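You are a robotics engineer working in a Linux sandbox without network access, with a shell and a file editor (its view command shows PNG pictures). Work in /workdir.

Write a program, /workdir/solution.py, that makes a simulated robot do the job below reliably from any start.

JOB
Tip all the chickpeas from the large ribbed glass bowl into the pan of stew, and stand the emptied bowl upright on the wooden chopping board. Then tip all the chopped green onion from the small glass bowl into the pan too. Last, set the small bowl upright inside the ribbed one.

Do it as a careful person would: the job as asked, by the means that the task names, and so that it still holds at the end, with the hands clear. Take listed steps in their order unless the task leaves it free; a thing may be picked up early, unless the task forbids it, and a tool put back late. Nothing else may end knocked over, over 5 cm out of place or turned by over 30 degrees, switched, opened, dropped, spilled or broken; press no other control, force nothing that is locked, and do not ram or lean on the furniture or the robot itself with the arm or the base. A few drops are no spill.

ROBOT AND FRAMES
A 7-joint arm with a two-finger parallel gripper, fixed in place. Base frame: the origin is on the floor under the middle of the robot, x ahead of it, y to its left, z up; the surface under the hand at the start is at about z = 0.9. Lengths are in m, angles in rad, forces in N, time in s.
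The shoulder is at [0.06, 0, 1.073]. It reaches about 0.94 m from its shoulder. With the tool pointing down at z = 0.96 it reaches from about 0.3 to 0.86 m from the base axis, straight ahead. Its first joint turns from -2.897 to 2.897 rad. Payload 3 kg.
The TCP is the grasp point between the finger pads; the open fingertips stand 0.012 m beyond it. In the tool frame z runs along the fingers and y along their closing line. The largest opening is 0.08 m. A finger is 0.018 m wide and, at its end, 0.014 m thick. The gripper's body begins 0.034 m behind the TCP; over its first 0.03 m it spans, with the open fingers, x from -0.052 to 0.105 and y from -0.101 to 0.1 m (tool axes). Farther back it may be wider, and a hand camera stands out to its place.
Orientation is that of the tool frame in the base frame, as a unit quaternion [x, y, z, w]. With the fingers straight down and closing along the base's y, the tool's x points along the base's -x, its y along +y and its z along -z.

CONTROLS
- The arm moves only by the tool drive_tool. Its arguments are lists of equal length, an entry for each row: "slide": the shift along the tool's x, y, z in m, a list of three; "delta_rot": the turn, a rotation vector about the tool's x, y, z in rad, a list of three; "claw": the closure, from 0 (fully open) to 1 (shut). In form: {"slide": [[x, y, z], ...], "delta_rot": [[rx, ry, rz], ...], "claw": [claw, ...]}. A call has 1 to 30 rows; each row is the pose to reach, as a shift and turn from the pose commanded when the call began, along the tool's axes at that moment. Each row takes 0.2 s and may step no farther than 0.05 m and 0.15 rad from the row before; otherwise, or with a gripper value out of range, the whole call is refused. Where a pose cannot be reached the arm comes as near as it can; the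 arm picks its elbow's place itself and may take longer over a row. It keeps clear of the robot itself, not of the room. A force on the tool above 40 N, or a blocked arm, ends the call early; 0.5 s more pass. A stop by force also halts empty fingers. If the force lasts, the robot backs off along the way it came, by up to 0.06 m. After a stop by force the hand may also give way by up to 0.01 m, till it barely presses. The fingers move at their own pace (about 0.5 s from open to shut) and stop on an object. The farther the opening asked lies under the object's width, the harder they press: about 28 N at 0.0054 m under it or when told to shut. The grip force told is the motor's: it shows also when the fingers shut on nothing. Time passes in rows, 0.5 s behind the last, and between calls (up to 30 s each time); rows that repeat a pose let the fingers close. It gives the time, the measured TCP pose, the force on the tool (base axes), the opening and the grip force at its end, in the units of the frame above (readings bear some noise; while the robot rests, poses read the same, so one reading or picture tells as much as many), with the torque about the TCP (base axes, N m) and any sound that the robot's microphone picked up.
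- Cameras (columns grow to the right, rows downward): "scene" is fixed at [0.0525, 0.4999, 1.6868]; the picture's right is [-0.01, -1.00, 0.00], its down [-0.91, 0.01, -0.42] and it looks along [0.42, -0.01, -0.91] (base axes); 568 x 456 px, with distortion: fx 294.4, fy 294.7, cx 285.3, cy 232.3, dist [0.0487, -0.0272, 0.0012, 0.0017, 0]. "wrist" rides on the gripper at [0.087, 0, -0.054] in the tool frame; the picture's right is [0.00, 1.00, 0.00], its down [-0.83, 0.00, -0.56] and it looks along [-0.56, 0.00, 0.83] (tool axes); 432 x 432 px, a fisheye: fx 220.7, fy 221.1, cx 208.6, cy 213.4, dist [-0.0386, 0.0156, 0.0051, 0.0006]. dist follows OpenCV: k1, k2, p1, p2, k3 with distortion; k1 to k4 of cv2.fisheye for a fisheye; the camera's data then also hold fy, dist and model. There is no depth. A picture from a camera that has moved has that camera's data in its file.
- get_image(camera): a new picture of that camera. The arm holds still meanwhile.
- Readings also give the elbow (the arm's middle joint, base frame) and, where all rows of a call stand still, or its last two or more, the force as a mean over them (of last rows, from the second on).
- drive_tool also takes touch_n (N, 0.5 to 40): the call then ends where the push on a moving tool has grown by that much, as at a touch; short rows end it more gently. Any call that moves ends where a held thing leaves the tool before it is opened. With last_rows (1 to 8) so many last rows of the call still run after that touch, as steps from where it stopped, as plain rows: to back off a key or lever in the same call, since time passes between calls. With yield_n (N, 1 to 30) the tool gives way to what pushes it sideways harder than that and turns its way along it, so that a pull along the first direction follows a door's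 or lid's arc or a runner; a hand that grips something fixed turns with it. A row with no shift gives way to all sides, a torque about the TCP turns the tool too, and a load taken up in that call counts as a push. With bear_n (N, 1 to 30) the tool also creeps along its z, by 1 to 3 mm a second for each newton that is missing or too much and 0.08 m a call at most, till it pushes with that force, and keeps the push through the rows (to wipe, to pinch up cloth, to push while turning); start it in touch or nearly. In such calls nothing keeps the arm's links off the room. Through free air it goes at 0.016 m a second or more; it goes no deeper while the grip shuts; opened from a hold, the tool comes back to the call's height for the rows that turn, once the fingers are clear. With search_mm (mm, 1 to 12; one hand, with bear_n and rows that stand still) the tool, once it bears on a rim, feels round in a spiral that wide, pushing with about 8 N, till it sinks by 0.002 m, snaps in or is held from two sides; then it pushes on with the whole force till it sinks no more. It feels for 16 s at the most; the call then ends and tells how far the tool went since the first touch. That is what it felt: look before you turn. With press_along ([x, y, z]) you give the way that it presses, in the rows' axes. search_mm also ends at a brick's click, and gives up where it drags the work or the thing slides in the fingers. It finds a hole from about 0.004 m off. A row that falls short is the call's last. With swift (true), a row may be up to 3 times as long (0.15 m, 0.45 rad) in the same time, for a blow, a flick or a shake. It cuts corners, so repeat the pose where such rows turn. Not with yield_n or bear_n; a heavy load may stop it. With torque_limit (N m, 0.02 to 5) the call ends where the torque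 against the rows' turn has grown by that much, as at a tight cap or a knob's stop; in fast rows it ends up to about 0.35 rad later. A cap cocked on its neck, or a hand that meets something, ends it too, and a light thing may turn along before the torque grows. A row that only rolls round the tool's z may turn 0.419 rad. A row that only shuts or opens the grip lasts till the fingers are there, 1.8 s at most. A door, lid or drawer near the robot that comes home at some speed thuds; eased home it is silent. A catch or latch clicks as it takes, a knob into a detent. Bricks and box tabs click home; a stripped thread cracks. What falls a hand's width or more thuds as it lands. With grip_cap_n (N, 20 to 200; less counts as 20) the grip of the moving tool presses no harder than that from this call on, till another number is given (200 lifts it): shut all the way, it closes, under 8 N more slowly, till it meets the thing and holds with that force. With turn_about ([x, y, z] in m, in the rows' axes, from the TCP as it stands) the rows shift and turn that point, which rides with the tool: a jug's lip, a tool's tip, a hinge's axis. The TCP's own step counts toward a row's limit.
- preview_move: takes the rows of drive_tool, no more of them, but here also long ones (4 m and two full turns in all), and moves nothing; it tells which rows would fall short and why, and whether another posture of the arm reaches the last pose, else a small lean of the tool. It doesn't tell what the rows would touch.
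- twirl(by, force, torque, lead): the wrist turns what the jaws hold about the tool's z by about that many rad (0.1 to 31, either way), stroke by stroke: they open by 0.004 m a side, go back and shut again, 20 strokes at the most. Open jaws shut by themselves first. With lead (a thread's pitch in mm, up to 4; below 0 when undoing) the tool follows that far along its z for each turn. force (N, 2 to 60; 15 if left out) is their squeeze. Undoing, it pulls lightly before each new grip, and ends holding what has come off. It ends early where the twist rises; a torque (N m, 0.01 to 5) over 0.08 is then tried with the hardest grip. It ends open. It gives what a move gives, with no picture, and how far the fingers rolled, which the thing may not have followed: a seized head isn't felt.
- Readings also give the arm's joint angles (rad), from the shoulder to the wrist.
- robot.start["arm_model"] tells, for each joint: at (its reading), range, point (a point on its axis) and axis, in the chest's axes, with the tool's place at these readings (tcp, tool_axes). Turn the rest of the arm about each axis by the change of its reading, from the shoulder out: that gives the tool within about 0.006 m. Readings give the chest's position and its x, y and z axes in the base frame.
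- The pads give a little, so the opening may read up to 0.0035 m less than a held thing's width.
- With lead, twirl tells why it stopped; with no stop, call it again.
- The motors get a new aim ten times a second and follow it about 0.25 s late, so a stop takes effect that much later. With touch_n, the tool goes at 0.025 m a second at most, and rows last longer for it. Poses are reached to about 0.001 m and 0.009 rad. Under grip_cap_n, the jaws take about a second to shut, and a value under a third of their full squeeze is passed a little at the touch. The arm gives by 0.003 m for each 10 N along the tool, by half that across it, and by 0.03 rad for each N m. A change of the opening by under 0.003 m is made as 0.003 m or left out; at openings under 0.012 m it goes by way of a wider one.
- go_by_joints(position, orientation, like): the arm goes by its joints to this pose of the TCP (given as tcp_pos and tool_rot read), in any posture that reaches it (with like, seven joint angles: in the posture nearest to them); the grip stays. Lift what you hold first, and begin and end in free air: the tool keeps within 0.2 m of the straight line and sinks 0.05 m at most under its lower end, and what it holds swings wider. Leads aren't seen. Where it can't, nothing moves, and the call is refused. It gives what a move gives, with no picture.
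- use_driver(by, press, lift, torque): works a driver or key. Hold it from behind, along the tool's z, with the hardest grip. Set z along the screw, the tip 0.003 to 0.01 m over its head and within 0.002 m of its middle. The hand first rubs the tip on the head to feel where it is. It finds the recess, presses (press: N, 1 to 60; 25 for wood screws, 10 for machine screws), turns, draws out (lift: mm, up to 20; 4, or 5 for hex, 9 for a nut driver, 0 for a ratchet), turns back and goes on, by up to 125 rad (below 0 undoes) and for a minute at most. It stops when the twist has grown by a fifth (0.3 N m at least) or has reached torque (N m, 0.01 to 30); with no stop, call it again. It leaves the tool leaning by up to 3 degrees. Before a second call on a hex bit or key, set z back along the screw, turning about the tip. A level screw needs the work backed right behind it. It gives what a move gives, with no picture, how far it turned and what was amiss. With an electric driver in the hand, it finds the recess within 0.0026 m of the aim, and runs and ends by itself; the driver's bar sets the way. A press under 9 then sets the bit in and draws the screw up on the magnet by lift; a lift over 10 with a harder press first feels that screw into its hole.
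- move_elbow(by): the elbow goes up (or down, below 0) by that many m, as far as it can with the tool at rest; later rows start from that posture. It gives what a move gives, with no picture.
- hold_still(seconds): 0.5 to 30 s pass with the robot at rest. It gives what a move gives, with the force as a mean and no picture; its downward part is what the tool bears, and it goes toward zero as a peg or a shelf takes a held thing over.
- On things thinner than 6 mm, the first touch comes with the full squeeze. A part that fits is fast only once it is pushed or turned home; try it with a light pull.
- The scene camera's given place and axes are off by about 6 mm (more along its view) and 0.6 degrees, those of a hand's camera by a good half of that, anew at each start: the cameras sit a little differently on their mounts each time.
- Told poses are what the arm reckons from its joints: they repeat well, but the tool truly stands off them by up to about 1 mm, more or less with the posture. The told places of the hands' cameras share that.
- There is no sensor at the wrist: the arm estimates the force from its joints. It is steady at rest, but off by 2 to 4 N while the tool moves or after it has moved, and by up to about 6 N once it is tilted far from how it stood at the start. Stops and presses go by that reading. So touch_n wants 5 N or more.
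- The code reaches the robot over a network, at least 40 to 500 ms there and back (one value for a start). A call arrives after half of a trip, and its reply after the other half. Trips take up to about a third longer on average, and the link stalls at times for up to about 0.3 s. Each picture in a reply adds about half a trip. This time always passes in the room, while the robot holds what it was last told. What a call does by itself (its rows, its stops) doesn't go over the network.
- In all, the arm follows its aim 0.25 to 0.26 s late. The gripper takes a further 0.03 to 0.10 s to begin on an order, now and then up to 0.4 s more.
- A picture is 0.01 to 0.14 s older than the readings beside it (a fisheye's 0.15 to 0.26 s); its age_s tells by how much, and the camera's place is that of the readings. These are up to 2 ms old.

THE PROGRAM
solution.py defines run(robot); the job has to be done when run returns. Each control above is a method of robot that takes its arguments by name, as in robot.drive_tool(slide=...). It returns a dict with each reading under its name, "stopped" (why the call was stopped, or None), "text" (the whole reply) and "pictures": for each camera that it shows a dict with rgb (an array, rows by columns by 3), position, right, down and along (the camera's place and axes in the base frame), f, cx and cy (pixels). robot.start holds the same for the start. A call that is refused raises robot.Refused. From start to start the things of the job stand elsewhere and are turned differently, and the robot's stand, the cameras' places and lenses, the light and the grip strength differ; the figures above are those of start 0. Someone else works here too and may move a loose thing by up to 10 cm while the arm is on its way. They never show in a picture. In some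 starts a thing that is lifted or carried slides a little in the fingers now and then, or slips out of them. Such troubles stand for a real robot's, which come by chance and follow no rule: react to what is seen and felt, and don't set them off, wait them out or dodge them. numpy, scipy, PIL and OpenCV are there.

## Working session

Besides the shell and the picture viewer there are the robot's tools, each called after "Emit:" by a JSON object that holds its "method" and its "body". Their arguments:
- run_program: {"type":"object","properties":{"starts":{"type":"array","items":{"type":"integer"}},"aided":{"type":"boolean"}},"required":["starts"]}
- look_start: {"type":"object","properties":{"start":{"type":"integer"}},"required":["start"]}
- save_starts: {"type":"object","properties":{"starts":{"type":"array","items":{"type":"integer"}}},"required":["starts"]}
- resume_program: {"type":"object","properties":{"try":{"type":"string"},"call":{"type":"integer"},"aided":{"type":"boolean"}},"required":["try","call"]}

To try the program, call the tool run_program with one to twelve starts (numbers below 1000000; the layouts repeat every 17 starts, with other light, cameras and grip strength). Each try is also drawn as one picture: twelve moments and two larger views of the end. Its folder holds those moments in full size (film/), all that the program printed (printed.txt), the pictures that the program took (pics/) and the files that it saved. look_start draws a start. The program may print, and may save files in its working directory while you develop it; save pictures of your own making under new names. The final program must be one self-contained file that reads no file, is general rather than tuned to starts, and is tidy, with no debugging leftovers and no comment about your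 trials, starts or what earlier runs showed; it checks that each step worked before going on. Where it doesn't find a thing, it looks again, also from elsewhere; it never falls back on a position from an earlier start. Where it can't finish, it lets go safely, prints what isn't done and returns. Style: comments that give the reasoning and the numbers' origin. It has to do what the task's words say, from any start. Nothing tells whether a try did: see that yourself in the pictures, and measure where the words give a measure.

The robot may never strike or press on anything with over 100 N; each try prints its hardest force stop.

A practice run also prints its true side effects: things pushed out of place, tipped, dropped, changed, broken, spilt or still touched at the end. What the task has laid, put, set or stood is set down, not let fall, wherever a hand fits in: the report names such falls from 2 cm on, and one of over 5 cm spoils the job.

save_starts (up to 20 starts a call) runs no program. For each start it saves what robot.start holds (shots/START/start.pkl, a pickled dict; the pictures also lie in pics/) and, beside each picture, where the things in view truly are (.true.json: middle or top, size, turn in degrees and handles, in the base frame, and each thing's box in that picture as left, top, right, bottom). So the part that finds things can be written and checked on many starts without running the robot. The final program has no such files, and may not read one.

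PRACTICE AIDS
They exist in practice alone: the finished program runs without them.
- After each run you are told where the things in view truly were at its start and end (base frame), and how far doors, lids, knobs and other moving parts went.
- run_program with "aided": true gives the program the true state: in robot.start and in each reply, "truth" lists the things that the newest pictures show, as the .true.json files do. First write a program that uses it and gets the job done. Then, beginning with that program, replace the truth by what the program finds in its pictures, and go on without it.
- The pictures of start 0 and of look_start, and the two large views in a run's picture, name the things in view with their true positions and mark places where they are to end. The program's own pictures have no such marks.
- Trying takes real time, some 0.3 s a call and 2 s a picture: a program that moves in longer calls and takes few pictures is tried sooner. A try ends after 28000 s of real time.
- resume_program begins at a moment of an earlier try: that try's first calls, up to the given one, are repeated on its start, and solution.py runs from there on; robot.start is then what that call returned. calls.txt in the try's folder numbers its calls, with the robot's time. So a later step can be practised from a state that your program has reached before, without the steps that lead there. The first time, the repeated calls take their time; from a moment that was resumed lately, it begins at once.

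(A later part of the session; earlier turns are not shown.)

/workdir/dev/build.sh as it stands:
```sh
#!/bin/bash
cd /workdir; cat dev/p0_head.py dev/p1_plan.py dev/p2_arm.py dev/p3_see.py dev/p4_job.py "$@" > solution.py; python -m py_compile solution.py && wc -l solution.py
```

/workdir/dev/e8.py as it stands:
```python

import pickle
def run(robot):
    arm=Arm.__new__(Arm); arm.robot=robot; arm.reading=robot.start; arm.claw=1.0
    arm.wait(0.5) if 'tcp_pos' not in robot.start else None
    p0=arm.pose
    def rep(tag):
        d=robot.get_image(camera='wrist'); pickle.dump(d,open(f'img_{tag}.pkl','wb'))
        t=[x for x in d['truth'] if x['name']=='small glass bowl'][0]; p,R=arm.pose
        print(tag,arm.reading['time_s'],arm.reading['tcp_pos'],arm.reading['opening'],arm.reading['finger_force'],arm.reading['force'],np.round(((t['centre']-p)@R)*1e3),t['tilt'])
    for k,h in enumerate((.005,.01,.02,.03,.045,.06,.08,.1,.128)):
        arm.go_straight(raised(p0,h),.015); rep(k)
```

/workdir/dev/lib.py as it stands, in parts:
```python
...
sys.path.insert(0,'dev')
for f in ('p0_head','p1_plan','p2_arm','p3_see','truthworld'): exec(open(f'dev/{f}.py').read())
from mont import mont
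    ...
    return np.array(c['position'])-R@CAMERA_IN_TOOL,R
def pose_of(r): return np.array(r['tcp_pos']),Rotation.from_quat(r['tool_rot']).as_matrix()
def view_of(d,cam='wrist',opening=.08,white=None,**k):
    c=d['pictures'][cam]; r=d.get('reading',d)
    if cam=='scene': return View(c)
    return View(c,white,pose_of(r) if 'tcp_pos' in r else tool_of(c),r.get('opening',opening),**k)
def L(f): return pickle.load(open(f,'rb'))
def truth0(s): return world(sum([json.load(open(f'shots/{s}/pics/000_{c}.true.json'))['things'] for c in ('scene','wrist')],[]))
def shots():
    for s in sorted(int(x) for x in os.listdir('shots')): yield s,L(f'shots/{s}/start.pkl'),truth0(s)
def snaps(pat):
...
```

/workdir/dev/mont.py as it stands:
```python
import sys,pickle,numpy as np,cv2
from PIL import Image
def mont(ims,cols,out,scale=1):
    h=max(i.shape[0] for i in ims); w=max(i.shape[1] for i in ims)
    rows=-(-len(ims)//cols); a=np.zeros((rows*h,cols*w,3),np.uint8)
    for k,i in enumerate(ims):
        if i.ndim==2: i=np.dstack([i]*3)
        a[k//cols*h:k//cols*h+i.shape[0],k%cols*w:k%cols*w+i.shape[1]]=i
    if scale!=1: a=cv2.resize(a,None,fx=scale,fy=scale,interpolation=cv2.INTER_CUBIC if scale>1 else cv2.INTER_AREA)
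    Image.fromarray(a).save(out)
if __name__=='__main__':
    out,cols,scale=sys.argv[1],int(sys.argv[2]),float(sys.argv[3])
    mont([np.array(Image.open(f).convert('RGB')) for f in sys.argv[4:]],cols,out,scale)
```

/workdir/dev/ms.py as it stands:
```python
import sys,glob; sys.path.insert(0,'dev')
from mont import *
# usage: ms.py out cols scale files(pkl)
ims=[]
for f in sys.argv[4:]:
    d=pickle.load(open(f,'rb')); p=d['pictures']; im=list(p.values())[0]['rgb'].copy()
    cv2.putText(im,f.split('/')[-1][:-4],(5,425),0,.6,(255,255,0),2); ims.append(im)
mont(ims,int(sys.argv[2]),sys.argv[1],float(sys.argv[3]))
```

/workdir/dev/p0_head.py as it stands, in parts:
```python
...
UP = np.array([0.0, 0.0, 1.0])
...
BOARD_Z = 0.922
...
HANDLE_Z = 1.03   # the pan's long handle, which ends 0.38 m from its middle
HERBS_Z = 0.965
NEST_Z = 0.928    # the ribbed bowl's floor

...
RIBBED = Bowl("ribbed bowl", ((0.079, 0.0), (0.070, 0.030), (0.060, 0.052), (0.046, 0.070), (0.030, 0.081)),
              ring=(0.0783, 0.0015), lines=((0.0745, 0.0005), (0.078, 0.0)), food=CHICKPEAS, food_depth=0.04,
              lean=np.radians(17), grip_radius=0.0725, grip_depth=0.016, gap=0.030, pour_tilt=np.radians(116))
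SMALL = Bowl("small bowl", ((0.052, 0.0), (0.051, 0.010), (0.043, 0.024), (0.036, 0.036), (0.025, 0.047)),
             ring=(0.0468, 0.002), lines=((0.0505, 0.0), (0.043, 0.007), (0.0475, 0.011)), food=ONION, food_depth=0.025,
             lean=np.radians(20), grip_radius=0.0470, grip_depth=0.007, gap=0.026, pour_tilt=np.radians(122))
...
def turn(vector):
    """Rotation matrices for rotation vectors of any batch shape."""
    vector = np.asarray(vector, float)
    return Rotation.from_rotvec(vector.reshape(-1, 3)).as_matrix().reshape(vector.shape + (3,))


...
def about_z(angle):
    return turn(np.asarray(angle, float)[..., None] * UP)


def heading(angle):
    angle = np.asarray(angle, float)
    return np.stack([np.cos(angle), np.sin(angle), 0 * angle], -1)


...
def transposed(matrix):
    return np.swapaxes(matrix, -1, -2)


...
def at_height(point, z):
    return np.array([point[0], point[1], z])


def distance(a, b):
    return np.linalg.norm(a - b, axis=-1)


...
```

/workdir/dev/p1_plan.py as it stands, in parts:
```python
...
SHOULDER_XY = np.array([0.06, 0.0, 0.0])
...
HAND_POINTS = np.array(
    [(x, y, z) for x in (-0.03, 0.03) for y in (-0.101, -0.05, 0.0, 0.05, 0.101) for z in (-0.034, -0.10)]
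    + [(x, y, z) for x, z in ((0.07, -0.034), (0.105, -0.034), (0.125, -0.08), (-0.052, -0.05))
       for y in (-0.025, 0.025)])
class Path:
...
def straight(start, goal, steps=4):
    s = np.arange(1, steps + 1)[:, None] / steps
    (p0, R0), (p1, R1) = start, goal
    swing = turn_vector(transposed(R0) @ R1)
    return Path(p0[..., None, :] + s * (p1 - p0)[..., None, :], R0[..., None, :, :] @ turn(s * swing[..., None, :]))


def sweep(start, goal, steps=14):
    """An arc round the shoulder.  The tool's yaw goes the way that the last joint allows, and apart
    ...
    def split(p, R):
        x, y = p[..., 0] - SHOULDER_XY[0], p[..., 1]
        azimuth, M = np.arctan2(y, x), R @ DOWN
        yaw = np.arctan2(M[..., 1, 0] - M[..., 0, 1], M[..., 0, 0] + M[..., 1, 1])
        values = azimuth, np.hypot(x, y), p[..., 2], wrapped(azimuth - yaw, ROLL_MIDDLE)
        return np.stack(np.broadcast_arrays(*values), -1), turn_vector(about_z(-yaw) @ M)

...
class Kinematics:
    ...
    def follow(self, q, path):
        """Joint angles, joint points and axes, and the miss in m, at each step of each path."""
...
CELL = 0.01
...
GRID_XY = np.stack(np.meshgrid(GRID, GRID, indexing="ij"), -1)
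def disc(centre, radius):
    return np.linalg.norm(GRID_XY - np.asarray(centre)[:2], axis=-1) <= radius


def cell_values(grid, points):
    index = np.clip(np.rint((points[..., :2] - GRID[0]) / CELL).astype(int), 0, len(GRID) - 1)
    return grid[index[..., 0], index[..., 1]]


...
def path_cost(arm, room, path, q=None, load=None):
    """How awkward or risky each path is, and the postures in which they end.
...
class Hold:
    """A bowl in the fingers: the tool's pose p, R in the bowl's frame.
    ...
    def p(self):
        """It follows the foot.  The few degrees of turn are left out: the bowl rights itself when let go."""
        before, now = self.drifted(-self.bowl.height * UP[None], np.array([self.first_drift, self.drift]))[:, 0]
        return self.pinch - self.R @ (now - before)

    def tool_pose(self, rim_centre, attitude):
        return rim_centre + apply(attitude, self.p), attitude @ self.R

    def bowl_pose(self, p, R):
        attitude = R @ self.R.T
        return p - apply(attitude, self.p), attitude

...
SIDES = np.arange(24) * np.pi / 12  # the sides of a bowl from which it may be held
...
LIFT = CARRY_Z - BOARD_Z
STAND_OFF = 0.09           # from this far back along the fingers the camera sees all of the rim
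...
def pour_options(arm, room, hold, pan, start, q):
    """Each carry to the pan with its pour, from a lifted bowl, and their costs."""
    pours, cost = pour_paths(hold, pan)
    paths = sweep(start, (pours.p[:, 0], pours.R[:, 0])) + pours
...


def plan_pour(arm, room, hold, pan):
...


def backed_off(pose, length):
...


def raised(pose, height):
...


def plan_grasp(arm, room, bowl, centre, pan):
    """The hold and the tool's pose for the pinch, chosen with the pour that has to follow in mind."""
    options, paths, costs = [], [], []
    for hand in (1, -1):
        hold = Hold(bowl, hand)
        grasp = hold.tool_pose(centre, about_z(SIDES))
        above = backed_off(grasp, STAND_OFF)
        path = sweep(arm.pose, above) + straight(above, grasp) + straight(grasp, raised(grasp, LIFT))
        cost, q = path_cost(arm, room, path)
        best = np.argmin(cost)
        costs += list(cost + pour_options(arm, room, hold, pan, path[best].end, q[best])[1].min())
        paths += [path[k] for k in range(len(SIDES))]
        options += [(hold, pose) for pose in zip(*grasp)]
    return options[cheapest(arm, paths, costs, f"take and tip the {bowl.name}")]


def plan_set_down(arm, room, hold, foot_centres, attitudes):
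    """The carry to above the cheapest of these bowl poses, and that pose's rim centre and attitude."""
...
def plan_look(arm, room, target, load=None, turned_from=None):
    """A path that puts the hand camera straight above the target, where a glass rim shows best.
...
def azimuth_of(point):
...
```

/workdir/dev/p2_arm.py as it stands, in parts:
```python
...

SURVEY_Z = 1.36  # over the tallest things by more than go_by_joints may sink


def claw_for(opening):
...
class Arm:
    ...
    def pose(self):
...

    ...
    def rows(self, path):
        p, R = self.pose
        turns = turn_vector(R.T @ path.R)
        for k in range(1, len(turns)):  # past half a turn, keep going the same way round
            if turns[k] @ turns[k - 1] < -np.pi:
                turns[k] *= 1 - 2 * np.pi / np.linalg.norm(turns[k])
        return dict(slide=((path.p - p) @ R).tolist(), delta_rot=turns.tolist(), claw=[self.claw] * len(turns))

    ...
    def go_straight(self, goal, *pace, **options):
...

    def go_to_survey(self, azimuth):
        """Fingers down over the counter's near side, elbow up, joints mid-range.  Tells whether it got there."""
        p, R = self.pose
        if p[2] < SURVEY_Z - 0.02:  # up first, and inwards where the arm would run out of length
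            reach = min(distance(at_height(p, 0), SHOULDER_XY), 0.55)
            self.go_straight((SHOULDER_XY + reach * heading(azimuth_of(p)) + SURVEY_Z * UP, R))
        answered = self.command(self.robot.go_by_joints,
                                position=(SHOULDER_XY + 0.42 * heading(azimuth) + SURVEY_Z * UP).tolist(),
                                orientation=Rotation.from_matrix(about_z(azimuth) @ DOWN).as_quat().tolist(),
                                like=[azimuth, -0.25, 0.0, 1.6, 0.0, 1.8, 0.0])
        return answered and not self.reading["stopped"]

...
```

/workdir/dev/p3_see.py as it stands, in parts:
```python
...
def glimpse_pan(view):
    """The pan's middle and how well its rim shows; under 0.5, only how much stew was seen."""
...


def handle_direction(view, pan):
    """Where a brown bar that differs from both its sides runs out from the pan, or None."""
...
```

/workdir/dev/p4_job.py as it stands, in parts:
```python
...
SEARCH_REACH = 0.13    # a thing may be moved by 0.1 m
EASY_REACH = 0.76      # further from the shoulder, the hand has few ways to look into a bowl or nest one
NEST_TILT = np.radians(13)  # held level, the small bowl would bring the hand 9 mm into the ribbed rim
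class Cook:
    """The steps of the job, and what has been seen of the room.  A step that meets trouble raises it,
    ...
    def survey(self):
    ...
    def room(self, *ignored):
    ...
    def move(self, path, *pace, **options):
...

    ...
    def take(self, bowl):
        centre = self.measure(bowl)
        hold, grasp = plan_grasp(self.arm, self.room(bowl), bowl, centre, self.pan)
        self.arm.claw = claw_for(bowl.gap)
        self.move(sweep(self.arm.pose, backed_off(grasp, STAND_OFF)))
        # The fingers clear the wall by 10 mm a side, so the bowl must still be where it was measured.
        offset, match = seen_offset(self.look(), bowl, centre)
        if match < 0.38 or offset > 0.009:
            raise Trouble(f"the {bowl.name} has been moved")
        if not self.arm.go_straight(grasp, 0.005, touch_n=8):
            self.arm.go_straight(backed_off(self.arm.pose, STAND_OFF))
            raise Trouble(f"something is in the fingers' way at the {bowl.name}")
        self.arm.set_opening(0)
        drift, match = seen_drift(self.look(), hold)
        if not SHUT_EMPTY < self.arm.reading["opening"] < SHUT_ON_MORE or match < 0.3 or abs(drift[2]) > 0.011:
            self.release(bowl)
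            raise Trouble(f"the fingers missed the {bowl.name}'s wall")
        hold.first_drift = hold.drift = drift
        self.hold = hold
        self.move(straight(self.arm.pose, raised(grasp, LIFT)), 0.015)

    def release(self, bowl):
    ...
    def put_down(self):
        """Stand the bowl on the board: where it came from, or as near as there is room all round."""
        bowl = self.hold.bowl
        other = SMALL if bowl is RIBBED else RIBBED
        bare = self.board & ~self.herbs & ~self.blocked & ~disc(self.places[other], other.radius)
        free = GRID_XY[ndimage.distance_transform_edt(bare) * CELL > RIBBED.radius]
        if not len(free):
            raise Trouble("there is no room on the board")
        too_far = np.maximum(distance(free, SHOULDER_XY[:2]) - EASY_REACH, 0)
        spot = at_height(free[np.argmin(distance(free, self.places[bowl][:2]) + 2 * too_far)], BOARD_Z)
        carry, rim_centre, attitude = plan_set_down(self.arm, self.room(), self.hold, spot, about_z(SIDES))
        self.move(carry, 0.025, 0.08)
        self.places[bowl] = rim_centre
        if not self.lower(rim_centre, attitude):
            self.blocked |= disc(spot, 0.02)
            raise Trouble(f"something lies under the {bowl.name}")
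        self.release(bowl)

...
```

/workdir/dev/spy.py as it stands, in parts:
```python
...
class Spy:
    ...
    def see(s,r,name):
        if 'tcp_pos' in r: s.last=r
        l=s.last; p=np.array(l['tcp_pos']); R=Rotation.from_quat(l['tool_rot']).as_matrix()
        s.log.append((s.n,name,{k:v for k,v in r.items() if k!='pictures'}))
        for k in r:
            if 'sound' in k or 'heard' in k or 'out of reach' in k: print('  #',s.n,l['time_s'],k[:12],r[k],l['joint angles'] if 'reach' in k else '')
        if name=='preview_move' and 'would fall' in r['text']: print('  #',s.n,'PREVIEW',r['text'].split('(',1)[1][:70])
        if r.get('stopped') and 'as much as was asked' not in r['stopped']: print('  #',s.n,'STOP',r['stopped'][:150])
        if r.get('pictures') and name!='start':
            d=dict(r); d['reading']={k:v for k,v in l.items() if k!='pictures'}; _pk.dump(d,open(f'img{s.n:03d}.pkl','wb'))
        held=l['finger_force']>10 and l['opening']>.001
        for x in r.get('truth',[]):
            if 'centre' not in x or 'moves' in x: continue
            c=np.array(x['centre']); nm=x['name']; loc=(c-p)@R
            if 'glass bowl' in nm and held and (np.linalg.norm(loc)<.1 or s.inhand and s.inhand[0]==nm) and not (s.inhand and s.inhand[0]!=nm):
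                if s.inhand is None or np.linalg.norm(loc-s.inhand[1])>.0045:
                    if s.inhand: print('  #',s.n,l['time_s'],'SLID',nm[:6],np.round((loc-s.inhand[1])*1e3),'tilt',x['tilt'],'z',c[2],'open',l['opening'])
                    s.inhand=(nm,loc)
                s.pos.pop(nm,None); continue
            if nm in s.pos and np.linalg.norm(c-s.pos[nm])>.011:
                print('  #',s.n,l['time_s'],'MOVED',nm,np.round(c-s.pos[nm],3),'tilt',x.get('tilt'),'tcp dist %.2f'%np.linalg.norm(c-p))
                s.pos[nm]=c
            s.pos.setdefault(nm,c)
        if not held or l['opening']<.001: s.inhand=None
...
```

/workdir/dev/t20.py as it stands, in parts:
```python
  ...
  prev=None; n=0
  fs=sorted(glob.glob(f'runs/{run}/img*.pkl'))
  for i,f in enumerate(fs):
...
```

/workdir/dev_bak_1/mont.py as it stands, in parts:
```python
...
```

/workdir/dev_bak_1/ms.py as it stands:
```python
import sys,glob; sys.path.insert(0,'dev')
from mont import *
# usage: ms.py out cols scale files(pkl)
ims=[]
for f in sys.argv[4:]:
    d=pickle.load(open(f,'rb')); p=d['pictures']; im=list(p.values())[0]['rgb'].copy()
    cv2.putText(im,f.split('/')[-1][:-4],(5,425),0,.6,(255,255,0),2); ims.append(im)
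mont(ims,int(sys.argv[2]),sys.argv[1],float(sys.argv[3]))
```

Emit:
{"method": "resume_program", "body": {"try": "015_start20", "call": 98, "aided": true}}

```text
start 20: the program ran to its end; ended at 232 s after 24 calls; force stops 0; side effects: onion bowl is still touched; picture: runs/019_start20/film.png
truly, at the start (base frame, m): ribbed glass bowl middle [0.281, 0.567, 0.963], turned -35.0 degrees; saute pan middle [0.612, 0.478, 0.966], turned -146.0 degrees; bamboo chopping board middle [0.179, 0.78, 0.911], turned -45.0 degrees; small glass bowl middle [0.082, 0.815, 0.946], turned -45.0 degrees; chickpea bowl top [0.281, 0.567, 0.928], turned -35.0 degrees; pepper mill head middle [0.711, 0.114, 1.177], turned to -0.0 degrees (shut 0.0, open 360.0); balsamic vinegar bottle stopper middle [0.863, 0.261, 1.193], turned -45.0 degrees; olive oil bottle stopper middle [0.876, 0.17, 1.193], turned -45.0 degrees; pepper mill middle [0.711, 0.114, 1.025], turned -45.0 degrees; lid middle [0.714, 0.231, 0.986], turned -165.0 degrees; plus key middle [0.498, 0.184, 0.904], slid to -0.0 (shut 0.0, open 0.002); minus key middle [0.467, 0.215, 0.904], slid to -0.0 (shut 0.0, open 0.002)
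truly, at the end (base frame, m): ribbed glass bowl middle [0.282, 0.569, 0.963], turned -95.0 degrees; saute pan middle [0.612, 0.478, 0.966], turned -147.0 degrees; bamboo chopping board middle [0.179, 0.78, 0.911], turned -45.0 degrees; small glass bowl middle [0.08, 0.814, 0.984], turned -42.0 degrees; chickpea bowl top [0.282, 0.569, 0.928], turned -95.0 degrees; phone middle [-0.042, 0.605, 0.905], turned -43.0 degrees; slotted wooden spatula middle [0.41, 0.543, 0.929], turned 48.0 degrees
truly, parts that move: pepper mill head turns from 0 (shut) to 360 (open) degrees: -0 at the start, -0 to -0 on the way, -0 at the end; plus key slides from 0 (shut) to 2 (open) mm: -0 at the start, -0 to -0 on the way, -0 at the end; minus key slides from 0 (shut) to 2 (open) mm: -0 at the start, -0 to -0 on the way, -0 at the end
0 197.2 [0.1229, 0.7895, 0.9691] 0.0039 37.9 [0.1, 0.0, -2.1] [-0. 40. 33.] 1 -44.0 [-0.05, -0.12, -0.14] []
1 204.7 [0.1229, 0.7895, 0.969] 0.0039 37.4 [0.1, 0.0, -2.2] [ 1. 39. 32.] 1 -44.0 [-0.04, -0.13, -0.15] []
2 207.1 [0.1224, 0.7906, 0.9714] 0.0039 38.0 [-0.5, 0.3, -1.6] [-0. 39. 32.] 1 -44.0 [-0.11, -0.24, -0.01] []
3 209.3 [0.1235, 0.79, 0.9733] 0.0039 37.8 [-0.2, 0.3, -1.5] [-0. 39. 32.] 1 -44.0 [-0.03, -0.3, -0.05] []
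4 211.8 [0.1224, 0.7903, 0.9747] 0.0039 38.1 [0.2, 0.3, -1.3] [-0. 40. 32.] 1 -44.0 [-0.16, -0.15, -0.1] []
5 214.2 [0.1225, 0.7892, 0.9774] 0.0039 37.8 [0.4, 1.0, -2.2] [-0. 40. 32.] 1 -44.0 [-0.23, -0.13, 0.0] []
6 216.6 [0.1233, 0.7906, 0.9788] 0.0039 38.2 [-0.1, -0.2, -2.0] [ 1. 39. 33.] 1 -42.0 [-0.12, -0.15, -0.14] []
7 219.0 [0.1224, 0.7899, 0.9816] 0.0039 37.8 [-0.4, 0.1, -2.1] [ 0. 40. 34.] 1 -42.0 [-0.19, -0.21, -0.1] []
8 221.2 [0.1229, 0.791, 0.9826] 0.0039 38.3 [-0.1, 0.4, -1.3] [ 1. 39. 33.] 1 -43.0 [-0.19, -0.24, -0.07] []
9 224.0 [0.1227, 0.7894, 0.9877] 0.0039 37.5 [-0.2, 0.2, -1.8] [ 1. 40. 33.] 1 -42.0 [-0.2, -0.17, -0.07] []
10 226.9 [0.123, 0.7903, 0.9922] 0.0039 37.6 [0.2, -0.3, -2.0] [ 1. 39. 34.] 1 -42.0 [-0.01, -0.18, -0.04] []
11 230.9 [0.1226, 0.7903, 1.0018] 0.0039 38.2 [0.5, 0.8, -1.4] [ 1. 40. 33.] 1 -42.0 [-0.14, -0.02, -0.1] []
```

```bash
cd /workdir; python dev/ms.py /tmp/m.png 4 .8 runs/019_start20/img_{0,1,2,3,4,5,6,7,8,9,10,11}.pkl
```

```text
(no output)
```

View /tmp/m.png

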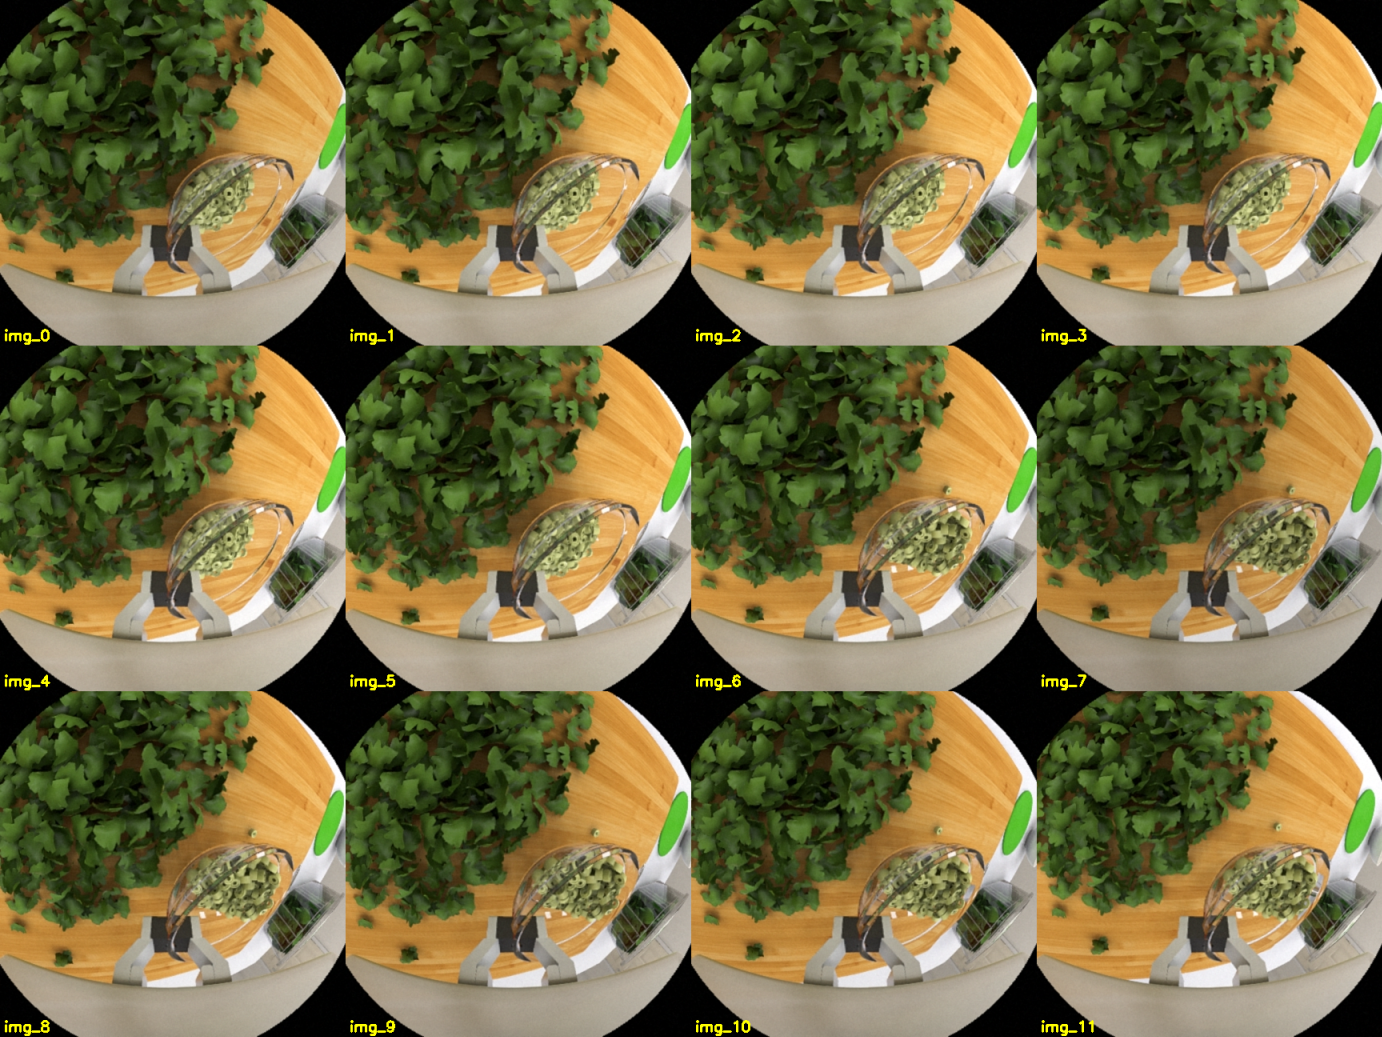

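```bash
cd /workdir; cat > dev/mk9.py <<'EOF'
import sys
s=open('dev/e8.py').read()
s=s[:s.index("    for k,h in")]+sys.argv[1]+"\n"
s=''.join(open(f'dev/{f}.py').read() for f in('p0_head','p1_plan','p2_arm'))+s
open('solution.py','w').write(s)
EOF
python dev/mk9.py "    arm.reading=robot.drive_tool(slide=[[0,0,0]],delta_rot=[[0,0,0]],claw=[1],grip_cap_n=20); arm.wait(1); rep(0); arm.go_straight(raised(p0,.128),.015); rep(1)"
```

```text
(no output)
```

Emit:
{"method": "resume_program", "body": {"try": "015_start20", "call": 96, "aided": true}}

```text
start 20: the program ran to its end; ended at 200 s after 5 calls; force stops 0; side effects: none; picture: runs/020_start20/film.png
truly, at the start (base frame, m): ribbed glass bowl middle [0.281, 0.567, 0.963], turned -35.0 degrees; saute pan middle [0.612, 0.478, 0.966], turned -146.0 degrees; bamboo chopping board middle [0.179, 0.78, 0.911], turned -45.0 degrees; small glass bowl middle [0.082, 0.815, 0.946], turned -45.0 degrees; chickpea bowl top [0.281, 0.567, 0.928], turned -35.0 degrees; pepper mill head middle [0.711, 0.114, 1.177], turned to -0.0 degrees (shut 0.0, open 360.0); balsamic vinegar bottle stopper middle [0.863, 0.261, 1.193], turned -45.0 degrees; olive oil bottle stopper middle [0.876, 0.17, 1.193], turned -45.0 degrees; pepper mill middle [0.711, 0.114, 1.025], turned -45.0 degrees; lid middle [0.714, 0.231, 0.986], turned -165.0 degrees; plus key middle [0.498, 0.184, 0.904], slid to -0.0 (shut 0.0, open 0.002); minus key middle [0.467, 0.215, 0.904], slid to -0.0 (shut 0.0, open 0.002)
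truly, at the end (base frame, m): ribbed glass bowl middle [0.282, 0.569, 0.963], turned -95.0 degrees; saute pan middle [0.612, 0.478, 0.966], turned -147.0 degrees; bamboo chopping board middle [0.179, 0.78, 0.911], turned -45.0 degrees; small glass bowl middle [0.044, 0.835, 0.946], turned -42.0 degrees; chickpea bowl top [0.282, 0.569, 0.928], turned -95.0 degrees; phone middle [-0.042, 0.605, 0.905], turned -43.0 degrees; slotted wooden spatula middle [0.41, 0.543, 0.929], turned 48.0 degrees
truly, parts that move: pepper mill head turns from 0 (shut) to 360 (open) degrees: -0 at the start, -0 to -0 on the way, -0 at the end; plus key slides from 0 (shut) to 2 (open) mm: -0 at the start, -0 to -0 on the way, -0 at the end; minus key slides from 0 (shut) to 2 (open) mm: -0 at the start, -0 to -0 on the way, -0 at the end; hob power key slides from 0 (shut) to 2 (open) mm: -0 at the start, -0 to -0 on the way, -0 at the end; rear zone key slides from 0 (shut) to 2 (open) mm: -0 at the start, -0 to -0 on the way, -0 at the end; front zone key slides from 0 (shut) to 2 (open) mm: -0 at the start, -0 to -0 on the way, -0 at the end
0 197.0 [0.123, 0.7899, 0.9619] 0.0041 19.6 [0.2, 0.2, -0.4] [-0. 39. 31.] 0
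1 199.6 [0.1226, 0.7893, 1.029] 0.0 0.1 [0.2, -0.9, -1.4] [  0.  58. 109.] 0
```

```bash
cd /workdir; python dev/mk9.py "    arm.go_straight(raised(p0,.128),.003); rep(1)"
```

```text
(no output)
```

Emit:
{"method": "resume_program", "body": {"try": "015_start20", "call": 98, "aided": true}}

```text
start 20: the program ran to its end; ended at 207 s after 3 calls; force stops 0; side effects: onion bowl is still touched; picture: runs/021_start20/film.png
truly, at the start (base frame, m): ribbed glass bowl middle [0.281, 0.567, 0.963], turned -35.0 degrees; saute pan middle [0.612, 0.478, 0.966], turned -146.0 degrees; bamboo chopping board middle [0.179, 0.78, 0.911], turned -45.0 degrees; small glass bowl middle [0.082, 0.815, 0.946], turned -45.0 degrees; chickpea bowl top [0.281, 0.567, 0.928], turned -35.0 degrees; pepper mill head middle [0.711, 0.114, 1.177], turned to -0.0 degrees (shut 0.0, open 360.0); balsamic vinegar bottle stopper middle [0.863, 0.261, 1.193], turned -45.0 degrees; olive oil bottle stopper middle [0.876, 0.17, 1.193], turned -45.0 degrees; pepper mill middle [0.711, 0.114, 1.025], turned -45.0 degrees; lid middle [0.714, 0.231, 0.986], turned -165.0 degrees; plus key middle [0.498, 0.184, 0.904], slid to -0.0 (shut 0.0, open 0.002); minus key middle [0.467, 0.215, 0.904], slid to -0.0 (shut 0.0, open 0.002)
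truly, at the end (base frame, m): ribbed glass bowl middle [0.282, 0.569, 0.963], turned -95.0 degrees; saute pan middle [0.612, 0.478, 0.966], turned -147.0 degrees; bamboo chopping board middle [0.179, 0.78, 0.911], turned -45.0 degrees; small glass bowl middle [0.08, 0.814, 1.07], turned -41.0 degrees; chickpea bowl top [0.282, 0.569, 0.928], turned -95.0 degrees; phone middle [-0.042, 0.605, 0.905], turned -43.0 degrees; slotted wooden spatula middle [0.41, 0.543, 0.929], turned 48.0 degrees
truly, parts that move: pepper mill head turns from 0 (shut) to 360 (open) degrees: -0 at the start, -0 to -0 on the way, -0 at the end; plus key slides from 0 (shut) to 2 (open) mm: -0 at the start, -0 to -0 on the way, -0 at the end; minus key slides from 0 (shut) to 2 (open) mm: -0 at the start, -0 to -0 on the way, -0 at the end
1 206.0 [0.1228, 0.7903, 1.0899] 0.0037 38.1 [-0.6, -0.6, -1.8] [ 1. 39. 36.] 2
```

```bash
cd /workdir; python dev/ms.py /tmp/m.png 1 1 runs/021_start20/img_1.pkl
cat > dev/t21.py <<'EOF'
exec(open('dev/lib.py').read()); exec(open('dev/p4_job.py').read())
# replay the planning failure of 015_start26
run='runs/015_start26'
st=L('shots/26/start.pkl')
class Rb:
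    start=st; Refused=Exception
    def preview_move(s,**k): return {'text':'ok'}
c=Cook(Rb())
v1=view_of(L(f'{run}/img143.pkl')); v2=view_of(L(f'{run}/img146.pkl'))
it=iter([(v1,glimpse_pan(v1)[0]),(v2,None)]); c.search=lambda *a:next(it); c.survey()
print(c.pan,handle_direction(v1,c.pan),c.places)
c.arm.reading=L(f'{run}/img154.pkl')['reading']; print(c.arm.joints)
c.places[RIBBED]=np.array([.349,.5,1.003]); centre=np.array([.11,.759,.969]); room=c.room(SMALL)
for hand in(1,-1):
    hold=Hold(SMALL,hand); grasp=hold.tool_pose(centre,about_z(SIDES)); above=backed_off(grasp,STAND_OFF)
    path = sweep(c.arm.pose, above) + straight(above, grasp) + straight(grasp, raised(grasp, LIFT))
    cost,q=path_cost(c.arm,room,path); print(hand,np.round(cost))
    print('   pour',np.round([pour_options(c.arm,room,hold,c.pan,path[b].end,q[b])[1].min() for b in np.argsort(cost)[:8]]))
EOF
python dev/t21.py
```

```text
[0.75 0.44 0.98] 3.735004599267865 {Bowl(name='ribbed bowl', outline=((0.079, 0.0), (0.07, 0.03), (0.06, 0.052), (0.046, 0.07), (0.03, 0.081)), ring=(0.0783, 0.0015), lines=((0.0745, 0.0005), (0.078, 0.0)), food=((0.33, 0.6), (0.76, 2.0)), food_depth=0.04, lean=np.float64(0.29670597283903605), grip_radius=0.0725, grip_depth=0.016, gap=0.03, pour_tilt=np.float64(2.0245819323134224)): array([0.35, 0.5 , 1.  ]), Bowl(name='small bowl', outline=((0.052, 0.0), (0.051, 0.01), (0.043, 0.024), (0.036, 0.036), (0.025, 0.047)), ring=(0.0468, 0.002), lines=((0.0505, 0.0), (0.043, 0.007), (0.0475, 0.011)), food=((-0.12, 0.07), (0.3, 0.62)), food_depth=0.025, lean=np.float64(0.3490658503988659), grip_radius=0.047, grip_depth=0.007, gap=0.026, pour_tilt=np.float64(2.129301687433082)): array([0.11, 0.74, 0.97])}
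[1.29 0.7  0.07 1.03 0.35 1.41 1.54]
1 [1013. 1037. 1068. 1032. 1024. 1019. 1013. 1015. 1020. 1024. 1024. 1028. 1020. 1019. 1018. 2136. 1013. 3177. 3181. 2023. 3157. 3137. 3115. 2021.]
   pour [   8.    5. 1016. 1017.    5.    5. 1022. 1022.]
-1 [1008. 1024. 1017. 1019. 1020. 1018. 1027. 1028. 1031. 1021. 1018. 1017. 1016. 1019. 2120. 1023. 1015. 1010. 1007. 1007. 1007. 1007. 1007. 1007.]
   pour [5. 5. 5. 5. 5. 5. 8. 6.]
```

View /tmp/m.png

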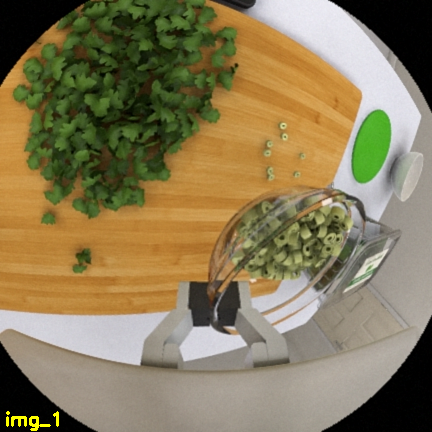

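```bash
cd /workdir; cat >> dev/t21.py <<'EOF'
Q,joints,axes,miss=c.arm.kinematics.follow(c.arm.joints,path)
low,high=c.arm.kinematics.range.T
print('miss',np.round(miss.max(1)*1e3)); print('elbow',np.round(Q[:,:,3].min(1),2))
hand=path.p[:,:,None]+HAND_POINTS@transposed(path.R)
cl=hand[...,2]-cell_values(room.near_top,hand); print('clear',np.round(cl.min((1,2))*1e3))
print('margins',np.round(np.minimum(Q-low,high-Q).min(1)[-4:],2)); print(miss[-2]*1e3)
print(c.herbs.sum(), c.board.sum())
EOF
python dev/t21.py | tail -12;  python dev/ms.py /tmp/m.png 3 1 runs/015_start26/img{146,150,154}.pkl
```

```text
   pour [   8.    5. 1016. 1017.    5.    5. 1022. 1022.]
-1 [1008. 1024. 1017. 1019. 1020. 1018. 1027. 1028. 1031. 1021. 1018. 1017. 1016. 1019. 2120. 1023. 1015. 1010. 1007. 1007. 1007. 1007. 1007. 1007.]
   pour [5. 5. 5. 5. 5. 5. 8. 6.]
miss [  3.  42.  76. 100. 118. 128. 128. 125. 124.  99.  78.  60.  48.  43.  41.  35.   0.   0.   0.   0.   0.   0.   0.   0.]
elbow [ 0.48  0.14  0.31  0.26  0.24  0.29  0.12  0.1   0.06  0.26  0.3   0.32  0.32  0.25 -0.61  0.3   1.14  1.13  1.12  1.1   1.08  1.06  1.03  0.98]
clear [20. 20. 20. 32. 32. 32. 32. 32. 32. 32. 32. 32. 32. 32. 32. 32. 32. -6. -6. -6. -6. -6. -6. -6.]
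margins [[1.54 1.05 2.71 0.98 2.54 1.22 0.58]
 [1.56 1.04 2.66 0.95 2.54 1.35 0.6 ]
 [1.57 1.02 2.61 0.93 2.54 1.51 0.61]
 [1.57 0.96 2.58 0.87 2.55 1.67 0.63]]
[0. 0. 0. 0. 0. 0. 0. 0. 0. 0. 0. 0. 0. 0. 0. 0. 0. 0. 0. 0. 0. 0.]
221 3101
```

View /tmp/m.png

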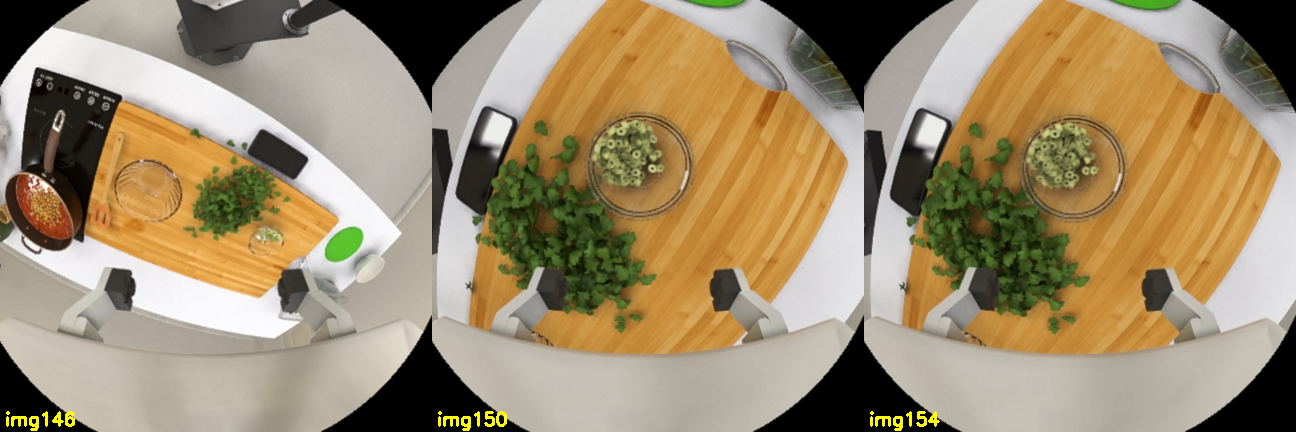

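```bash
cd /workdir; python - <<'EOF'
def sub(f,a,b):
    s=open(f).read(); assert s.count(a)==1,(f,a,s.count(a)); open(f,'w').write(s.replace(a,b))
sub('dev/p0_head.py',"HERBS_Z = 0.965\n","HERBS_Z = 0.955   # the body of the heap of herbs; single leaves stand a little higher\n")
sub('dev/p4_job.py','''        bare = self.board & ~self.herbs & ~self.blocked & ~disc(self.places[other], other.radius)
        free = GRID_XY[ndimage.distance_transform_edt(bare) * CELL > RIBBED.radius]
''','''        herbs = self.herbs & ~disc(self.places[bowl], bowl.radius + CELL)
        bare = self.board & ~herbs & ~self.blocked & ~disc(self.places[other], other.radius + 0.03)
        free = GRID_XY[ndimage.distance_transform_edt(bare) * CELL > bowl.radius]
''')
sub('dev/p4_job.py',"EASY_REACH = 0.76 ","EASY_REACH = 0.82 ")
sub('dev/p4_job.py','''        self.move(straight(self.arm.pose, raised(grasp, LIFT)), 0.015)
''','''        self.move(straight(self.arm.pose, raised(grasp, LIFT)), 0.003)  # gently: it is full and hangs by one wall
''')
EOF
cat dev/truthworld.py | head -30; ls runs/01[345]*/img006.pkl | wc -l
cat > dev/t22.py <<'EOF'
exec(open('dev/lib.py').read()); exec(open('dev/p4_job.py').read())
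# planning feasibility with moved things
def cook_for(run):
    s=int(run.split('start')[1]); st=L(f'shots/{s}/start.pkl')
    class Rb:
        start=st; Refused=Exception
        def preview_move(s,**k): return {'text':'ok'}
    c=Cook(Rb()); ds=[L(f) for f in sorted(glob.glob(f'runs/{run}/img*.pkl'))[:5]]; ds=[d for d in ds if d['reading']['tcp_pos'][2]>1.34]
    vs=[view_of(d) for d in ds]
    def search(g,e,w):
        for v in vs:
            p,q=g(v)
            if q>e: return v,p
    c.search=search; c.survey(); W=truth0(s)
    c.places={RIBBED:W['ribbed bowl'].copy(),SMALL:W['small bowl'].copy()}
    return c,ds[-1]['reading']
def go(c,path):
    Q=c.arm.kinematics.follow(c.arm.joints,path[None])[0]
    c.arm.reading={'tcp_pos':path.p[-1],'tool_rot':Rotation.from_matrix(path.R[-1]).as_quat(),'joint angles':Q[0,-1]}
def job(c,r0,bowl):
    c.arm.reading=r0; c.hold=None; t=c.places[bowl]
    go(c,plan_look(c.arm,c.room(),t)); go(c,plan_look(c.arm,c.room(),t,None,c.arm.pose[1]))
    hold,g=plan_grasp(c.arm,c.room(bowl),bowl,t,c.pan)
    go(c,sweep(c.arm.pose,backed_off(g,STAND_OFF))); go(c,straight(c.arm.pose,g)); go(c,straight(g,raised(g,LIFT))); c.hold=hold
    carry,tip=plan_pour(c.arm,c.room(),hold,c.pan); go(c,carry); go(c,tip); go(c,tip[::-1])
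    if bowl is RIBBED:
        c.move=lambda p,*a:go(c,p); c.lower=lambda *a:True; c.release=lambda b:None; c.put_down(); c.hold=None
        moved=distance(c.places[bowl],t); go(c,plan_look(c.arm,c.room(),c.places[bowl])); return moved
    A=about_z(SIDES)@turn([0,-NEST_TILT,0]); feet=at_height(c.places[RIBBED],NEST_Z)-0.021*heading(SIDES)+SMALL.outline[-1][0]*A[...,0]
    plan_set_down(c.arm,c.room(RIBBED),hold,feet,A); return 0
for run in sys.argv[1:]:
    c,r0=cook_for(run); P0=dict(c.places); pan0=c.pan.copy(); inner=ndimage.distance_transform_edt(c.board)*CELL; out=[]; n=0
    for what in ('none',RIBBED,SMALL):
        for a in ([0] if what=='none' else np.arange(8)*np.pi/4):
            c.places=dict(P0)
            if what!='none':
                t=P0[what]+.1*heading(a)
                if cell_values(inner,t)<.035 or cell_values(c.herbs,t): continue
                c.places[what]=t
            n+=1; tag=f"{'none' if what=='none' else what.name[:3]}{np.degrees(a):.0f}"+('' if what=='none' else '@%.2f'%distance(at_height(t,0),SHOULDER_XY))
            try:
                if what is not SMALL:
                    m=job(c,r0,RIBBED)
                    if what=='none' : out.append('putdown shift %.3f'%m)
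                job(c,r0,SMALL)
            except Trouble as e: out.append(f'{tag}: {str(e)[24:]}')
    print(run,n,out,flush=True)
EOF
(python dev/t22.py 015_start17 015_start20 015_start26 014_start18 014_start21 > /tmp/o1 2>&1 &  python dev/t22.py 014_start19 014_start22 014_start24 015_start23 015_start27 > /tmp/o2 2>&1; wait; cat /tmp/o1 /tmp/o2)
```

```text
def world(T,W=None):
    W=dict(W or {})
    for x in T:
        if x['name']=='ribbed glass bowl': W['ribbed bowl']=at_height(x['centre'],BOARD_Z+RIBBED.height)
        if x['name']=='small glass bowl': W['small bowl']=at_height(x['centre'],BOARD_Z+SMALL.height)
        if x['name']=='saute pan':
            W['pan']=at_height(np.array(x['centre'])-.088*heading(np.radians(x['yaw'])),PAN_RIM_Z); W['handle']=np.radians(x['yaw'])
        if x['name']=='bamboo chopping board': W['board']=(np.array(x['centre']),np.radians(x['yaw']))
    return W
def make_room(W,held):
    top=np.full(GRID_XY.shape[:2],COUNTER_Z+.01,np.float32)
    c,y=W['board']; L=(GRID_XY-c[:2])@about_z(y)[:2,:2]
    board=(np.abs(L)<=np.array(BOARD_SIZE)/2).all(-1)
    top[board]=BOARD_Z+.005
    top[(L[...,0]>-.07)&(L[...,0]<.06)&(L[...,1]>-.21)&(L[...,1]<-.02)]=.965
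    top[disc(W['pan'],PAN_RADIUS)]=PAN_RIM_Z
    for d in np.arange(.15,.38,.01): top[disc(W['pan']+d*heading(W['handle']),.025)]=1.03
    top[disc(W['pan']-.17*heading(W['handle']),.05)]=.995
    for b in (RIBBED,SMALL):
        if b is not held: top[disc(W[b.name],b.radius)]=W[b.name][2]
    top[disc((0,0),.2)]=.8
    return Room(top,board|disc(W['pan'],.19))
2
015_start17 15 ['putdown shift 0.004']
015_start20 15 ['putdown shift 0.003', 'sma90@0.92: take and tip the small bowl']
015_start26 15 ['putdown shift 0.004']
014_start18 15 ['putdown shift 0.001']
014_start21 15 ['putdown shift 0.002']
014_start19 15 ['putdown shift 0.004']
014_start22 15 ['putdown shift 0.002', 'rib0@0.90: take and tip the ribbed bowl']
014_start24 15 ['putdown shift 0.002']
015_start23 15 ['putdown shift 0.003']
015_start27 16 ['putdown shift 0.004']
```

```bash
cd /workdir; cat > dev/t23.py <<'EOF'
src=open('dev/t22.py').read(); exec(src[:src.index('for run in sys.argv')])
for run,bowl,a in (('015_start20',SMALL,np.pi/2),('014_start22',RIBBED,0)):
    c,r0=cook_for(run); t=c.places[bowl]=c.places[bowl]+.1*heading(a); c.arm.reading=r0
    go(c,plan_look(c.arm,c.room(),t)); go(c,plan_look(c.arm,c.room(),t,None,c.arm.pose[1])); room=c.room(bowl)
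    for hand in(1,-1):
        hold=Hold(bowl,hand); grasp=hold.tool_pose(t,about_z(SIDES)); above=backed_off(grasp,STAND_OFF)
        path = sweep(c.arm.pose, above) + straight(above, grasp) + straight(grasp, raised(grasp, LIFT))
        cost,q=path_cost(c.arm,room,path); Q,_,_,miss=c.arm.kinematics.follow(c.arm.joints,path)
        for b in np.argsort(cost)[:2]: print(run,hand,b,'%.0f'%cost[b],'elbow',Q[b,13:,3],'miss',np.round(miss[b,13:]*1e3))
EOF
python dev/t23.py
```

```text
015_start20 1 20 1016 elbow [0.47 0.47 0.36 0.7  0.35 0.87 0.39 0.89 0.39] miss [ 2.  4.  8. 16. 17. 33. 24. 45. 37.]
015_start20 1 22 1017 elbow [0.83 0.33 0.83 0.33 0.83 0.33 0.83 0.33 0.83] miss [75. 64. 74. 64. 75. 69. 85. 81. 99.]
015_start20 -1 1 1015 elbow [0.37 0.87 0.37 0.87 0.37 0.87 0.37 0.87 0.37] miss [192. 196. 172. 178. 157. 173. 165. 186. 180.]
015_start20 -1 5 1017 elbow [0.81 0.31 0.81 0.31 0.81 0.31 0.81 0.31 0.81] miss [258. 247. 250. 236. 238. 234. 250. 250. 268.]
014_start22 1 11 1007 elbow [1.11 1.1  1.08 1.05 1.02 0.96 0.89 0.77 0.52] miss [0. 0. 0. 0. 0. 0. 0. 0. 1.]
014_start22 1 10 1007 elbow [1.05 1.04 1.02 1.   0.96 0.91 0.82 0.67 0.52] miss [0. 0. 0. 0. 0. 0. 0. 0. 5.]
014_start22 -1 15 1017 elbow [0.85 0.35 0.85 0.35 0.85 0.35 0.85 0.35 0.85] miss [76. 54. 63. 49. 60. 53. 71. 67. 88.]
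014_start22 -1 16 1022 elbow [0.82 0.32 0.82 0.32 0.82 0.32 0.82 0.32 0.82] miss [123.  99. 101.  86.  93.  88. 104. 102. 121.]
```

```bash
cd /workdir; cat > dev/t24.py <<'EOF'
exec(open('dev/lib.py').read())
for run in sorted(glob.glob('runs/01[45]*')):
    ds=[L(f) for f in sorted(glob.glob(f'{run}/img*.pkl'))]; out=[]
    for i,d in enumerate(ds):
        r=d['reading']
        if r['finger_force']>10 and ds[i-1]['reading']['finger_force']<10 and r['tcp_pos'][2]<1.0:
            Ra,Rb=pose_of(ds[i-3]['reading'])[1],pose_of(ds[i-2]['reading'])[1]
            p,R=pose_of(ds[i-1]['reading']); p=p+STAND_OFF*R[:,2]
            T={b:at_height(x['centre'],BOARD_Z+b.height) for b,nm in((RIBBED,'ribbed'),(SMALL,'small')) for x in ds[i-1]['truth'] if x['name']==nm+' glass bowl'}
            b=min(T,key=lambda b:distance(T[b],p)); hand=-np.sign(((T[b]-p)@R)[1]); c,_=Hold(b,hand).bowl_pose(p,R)
            out.append('%s turn %3.0f err %s'%(b.name[:3],np.degrees(np.arccos(np.clip(Ra[:,1]@Rb[:,1],-1,1))),np.round(((c-T[b])@R)[:2]*1e3).astype(int)))
    print(run[5:],out)
EOF
python dev/t24.py
```

```text
014_start11 ['rib turn 120 err [ 1 -1]', 'sma turn 120 err [-1  2]']
014_start12 ['rib turn 119 err [-1 -1]', 'rib turn 119 err [1 0]', 'sma turn 120 err [ 0 -1]']
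014_start14 ['rib turn 120 err [ 1 -3]', 'sma turn 119 err [-2  2]']
014_start15 ['rib turn 120 err [2 2]', 'sma turn  63 err [1 3]']
014_start16 ['rib turn 120 err [0 1]', 'sma turn 119 err [-2  0]']
014_start18 ['rib turn  75 err [-1  0]', 'sma turn 120 err [-2  0]']
014_start19 ['rib turn  76 err [1 0]', 'rib turn  75 err [0 1]', 'rib turn  75 err [0 0]', 'rib turn  75 err [2 0]', 'sma turn 120 err [ 0 -1]']
014_start21 ['rib turn 120 err [-2 -1]', 'sma turn 120 err [1 0]', 'sma turn 148 err [-1  1]']
014_start22 ['rib turn  76 err [0 1]', 'sma turn 121 err [-1  0]']
014_start24 ['rib turn 120 err [ 0 -1]', 'sma turn 165 err [1 0]']
014_start25 ['rib turn 119 err [1 0]', 'sma turn  90 err [0 1]']
014_start7 ['rib turn 120 err [0 0]', 'sma turn 150 err [3 0]']
015_start17 ['rib turn 120 err [-2  0]', 'sma turn 131 err [1 0]']
015_start20 ['rib turn 120 err [-2  0]', 'rib turn 120 err [-2  0]', 'sma turn   0 err [ 2 -1]', 'sma turn  15 err [1 2]']
015_start23 ['rib turn 120 err [-1 -1]', 'sma turn 162 err [1 1]']
015_start26 ['rib turn 120 err [ 0 -1]', 'rib turn 120 err [0 0]', 'sma turn 120 err [ 1 -1]']
015_start27 ['rib turn 119 err [1 1]', 'rib turn 120 err [2 1]', 'sma turn  62 err [3 0]', 'sma turn  76 err [ 2 -1]']
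015_start28 ['rib turn 120 err [-2  0]', 'sma turn  37 err [-2 -2]']
015_start29 ['rib turn 119 err [2 1]', 'sma turn  75 err [3 0]']
015_start30 ['rib turn 120 err [-1 -1]', 'sma turn  77 err [ 0 -2]']
```

```bash
cd /workdir; python - <<'EOF'
def sub(f,a,b):
    s=open(f).read(); assert s.count(a)==1,(f,a,s.count(a)); open(f,'w').write(s.replace(a,b))
sub('dev/p1_plan.py','''def plan_grasp(''','''def drawn_in(pose, reach):
    """The pose moved towards the shoulder's axis till it is no further than `reach` from it."""
    p, R = pose
    outward = (p - SHOULDER_XY) * [1, 1, 0]
    return p - outward * np.maximum(1 - reach / np.linalg.norm(outward, axis=-1, keepdims=True), 0), R


def lifted(grasp):
    return drawn_in(raised(grasp, LIFT), 0.8)  # further out, the arm is too short for that height


def plan_grasp(''')
sub('dev/p1_plan.py','straight(grasp, raised(grasp, LIFT))','straight(grasp, lifted(grasp))')
sub('dev/p4_job.py','straight(self.arm.pose, raised(grasp, LIFT)), 0.003)','straight(self.arm.pose, lifted(grasp)), 0.003)')
sub('dev/p4_job.py',"or 'out of reach'","or 'it fell short'")
sub('dev/p2_arm.py','''        p, R = self.pose
        if p[2] < SURVEY_Z - 0.02:  # up first, and inwards where the arm would run out of length
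            reach = min(distance(at_height(p, 0), SHOULDER_XY), 0.55)
            self.go_straight((SHOULDER_XY + reach * heading(azimuth_of(p)) + SURVEY_Z * UP, R))
''','''        below = SURVEY_Z - self.pose[0][2]
        if below > 0.02:  # up first, as far as the posture allows
            self.go_straight(drawn_in(raised(self.pose, below), SURVEY_REACH))
''')
sub('dev/p2_arm.py','SHOULDER_XY + 0.42 * heading','SHOULDER_XY + SURVEY_REACH * heading')
sub('dev/p2_arm.py','''SURVEY_Z = 1.36  # over the tallest things by more than go_by_joints may sink
''','''SURVEY_Z = 1.36      # over the tallest things by more than go_by_joints may sink
SURVEY_REACH = 0.42  # from here the hand camera spans the counter's whole depth
''')
EOF
sed -i 's/straight(g,raised(g,LIFT))/straight(g,lifted(g))/' dev/t22.py; python dev/t22.py 014_start22
dev/build.sh dev/spy.py dev/fault.py
```

```text
014_start22 15 ['putdown shift 0.002']
1236 solution.py
```

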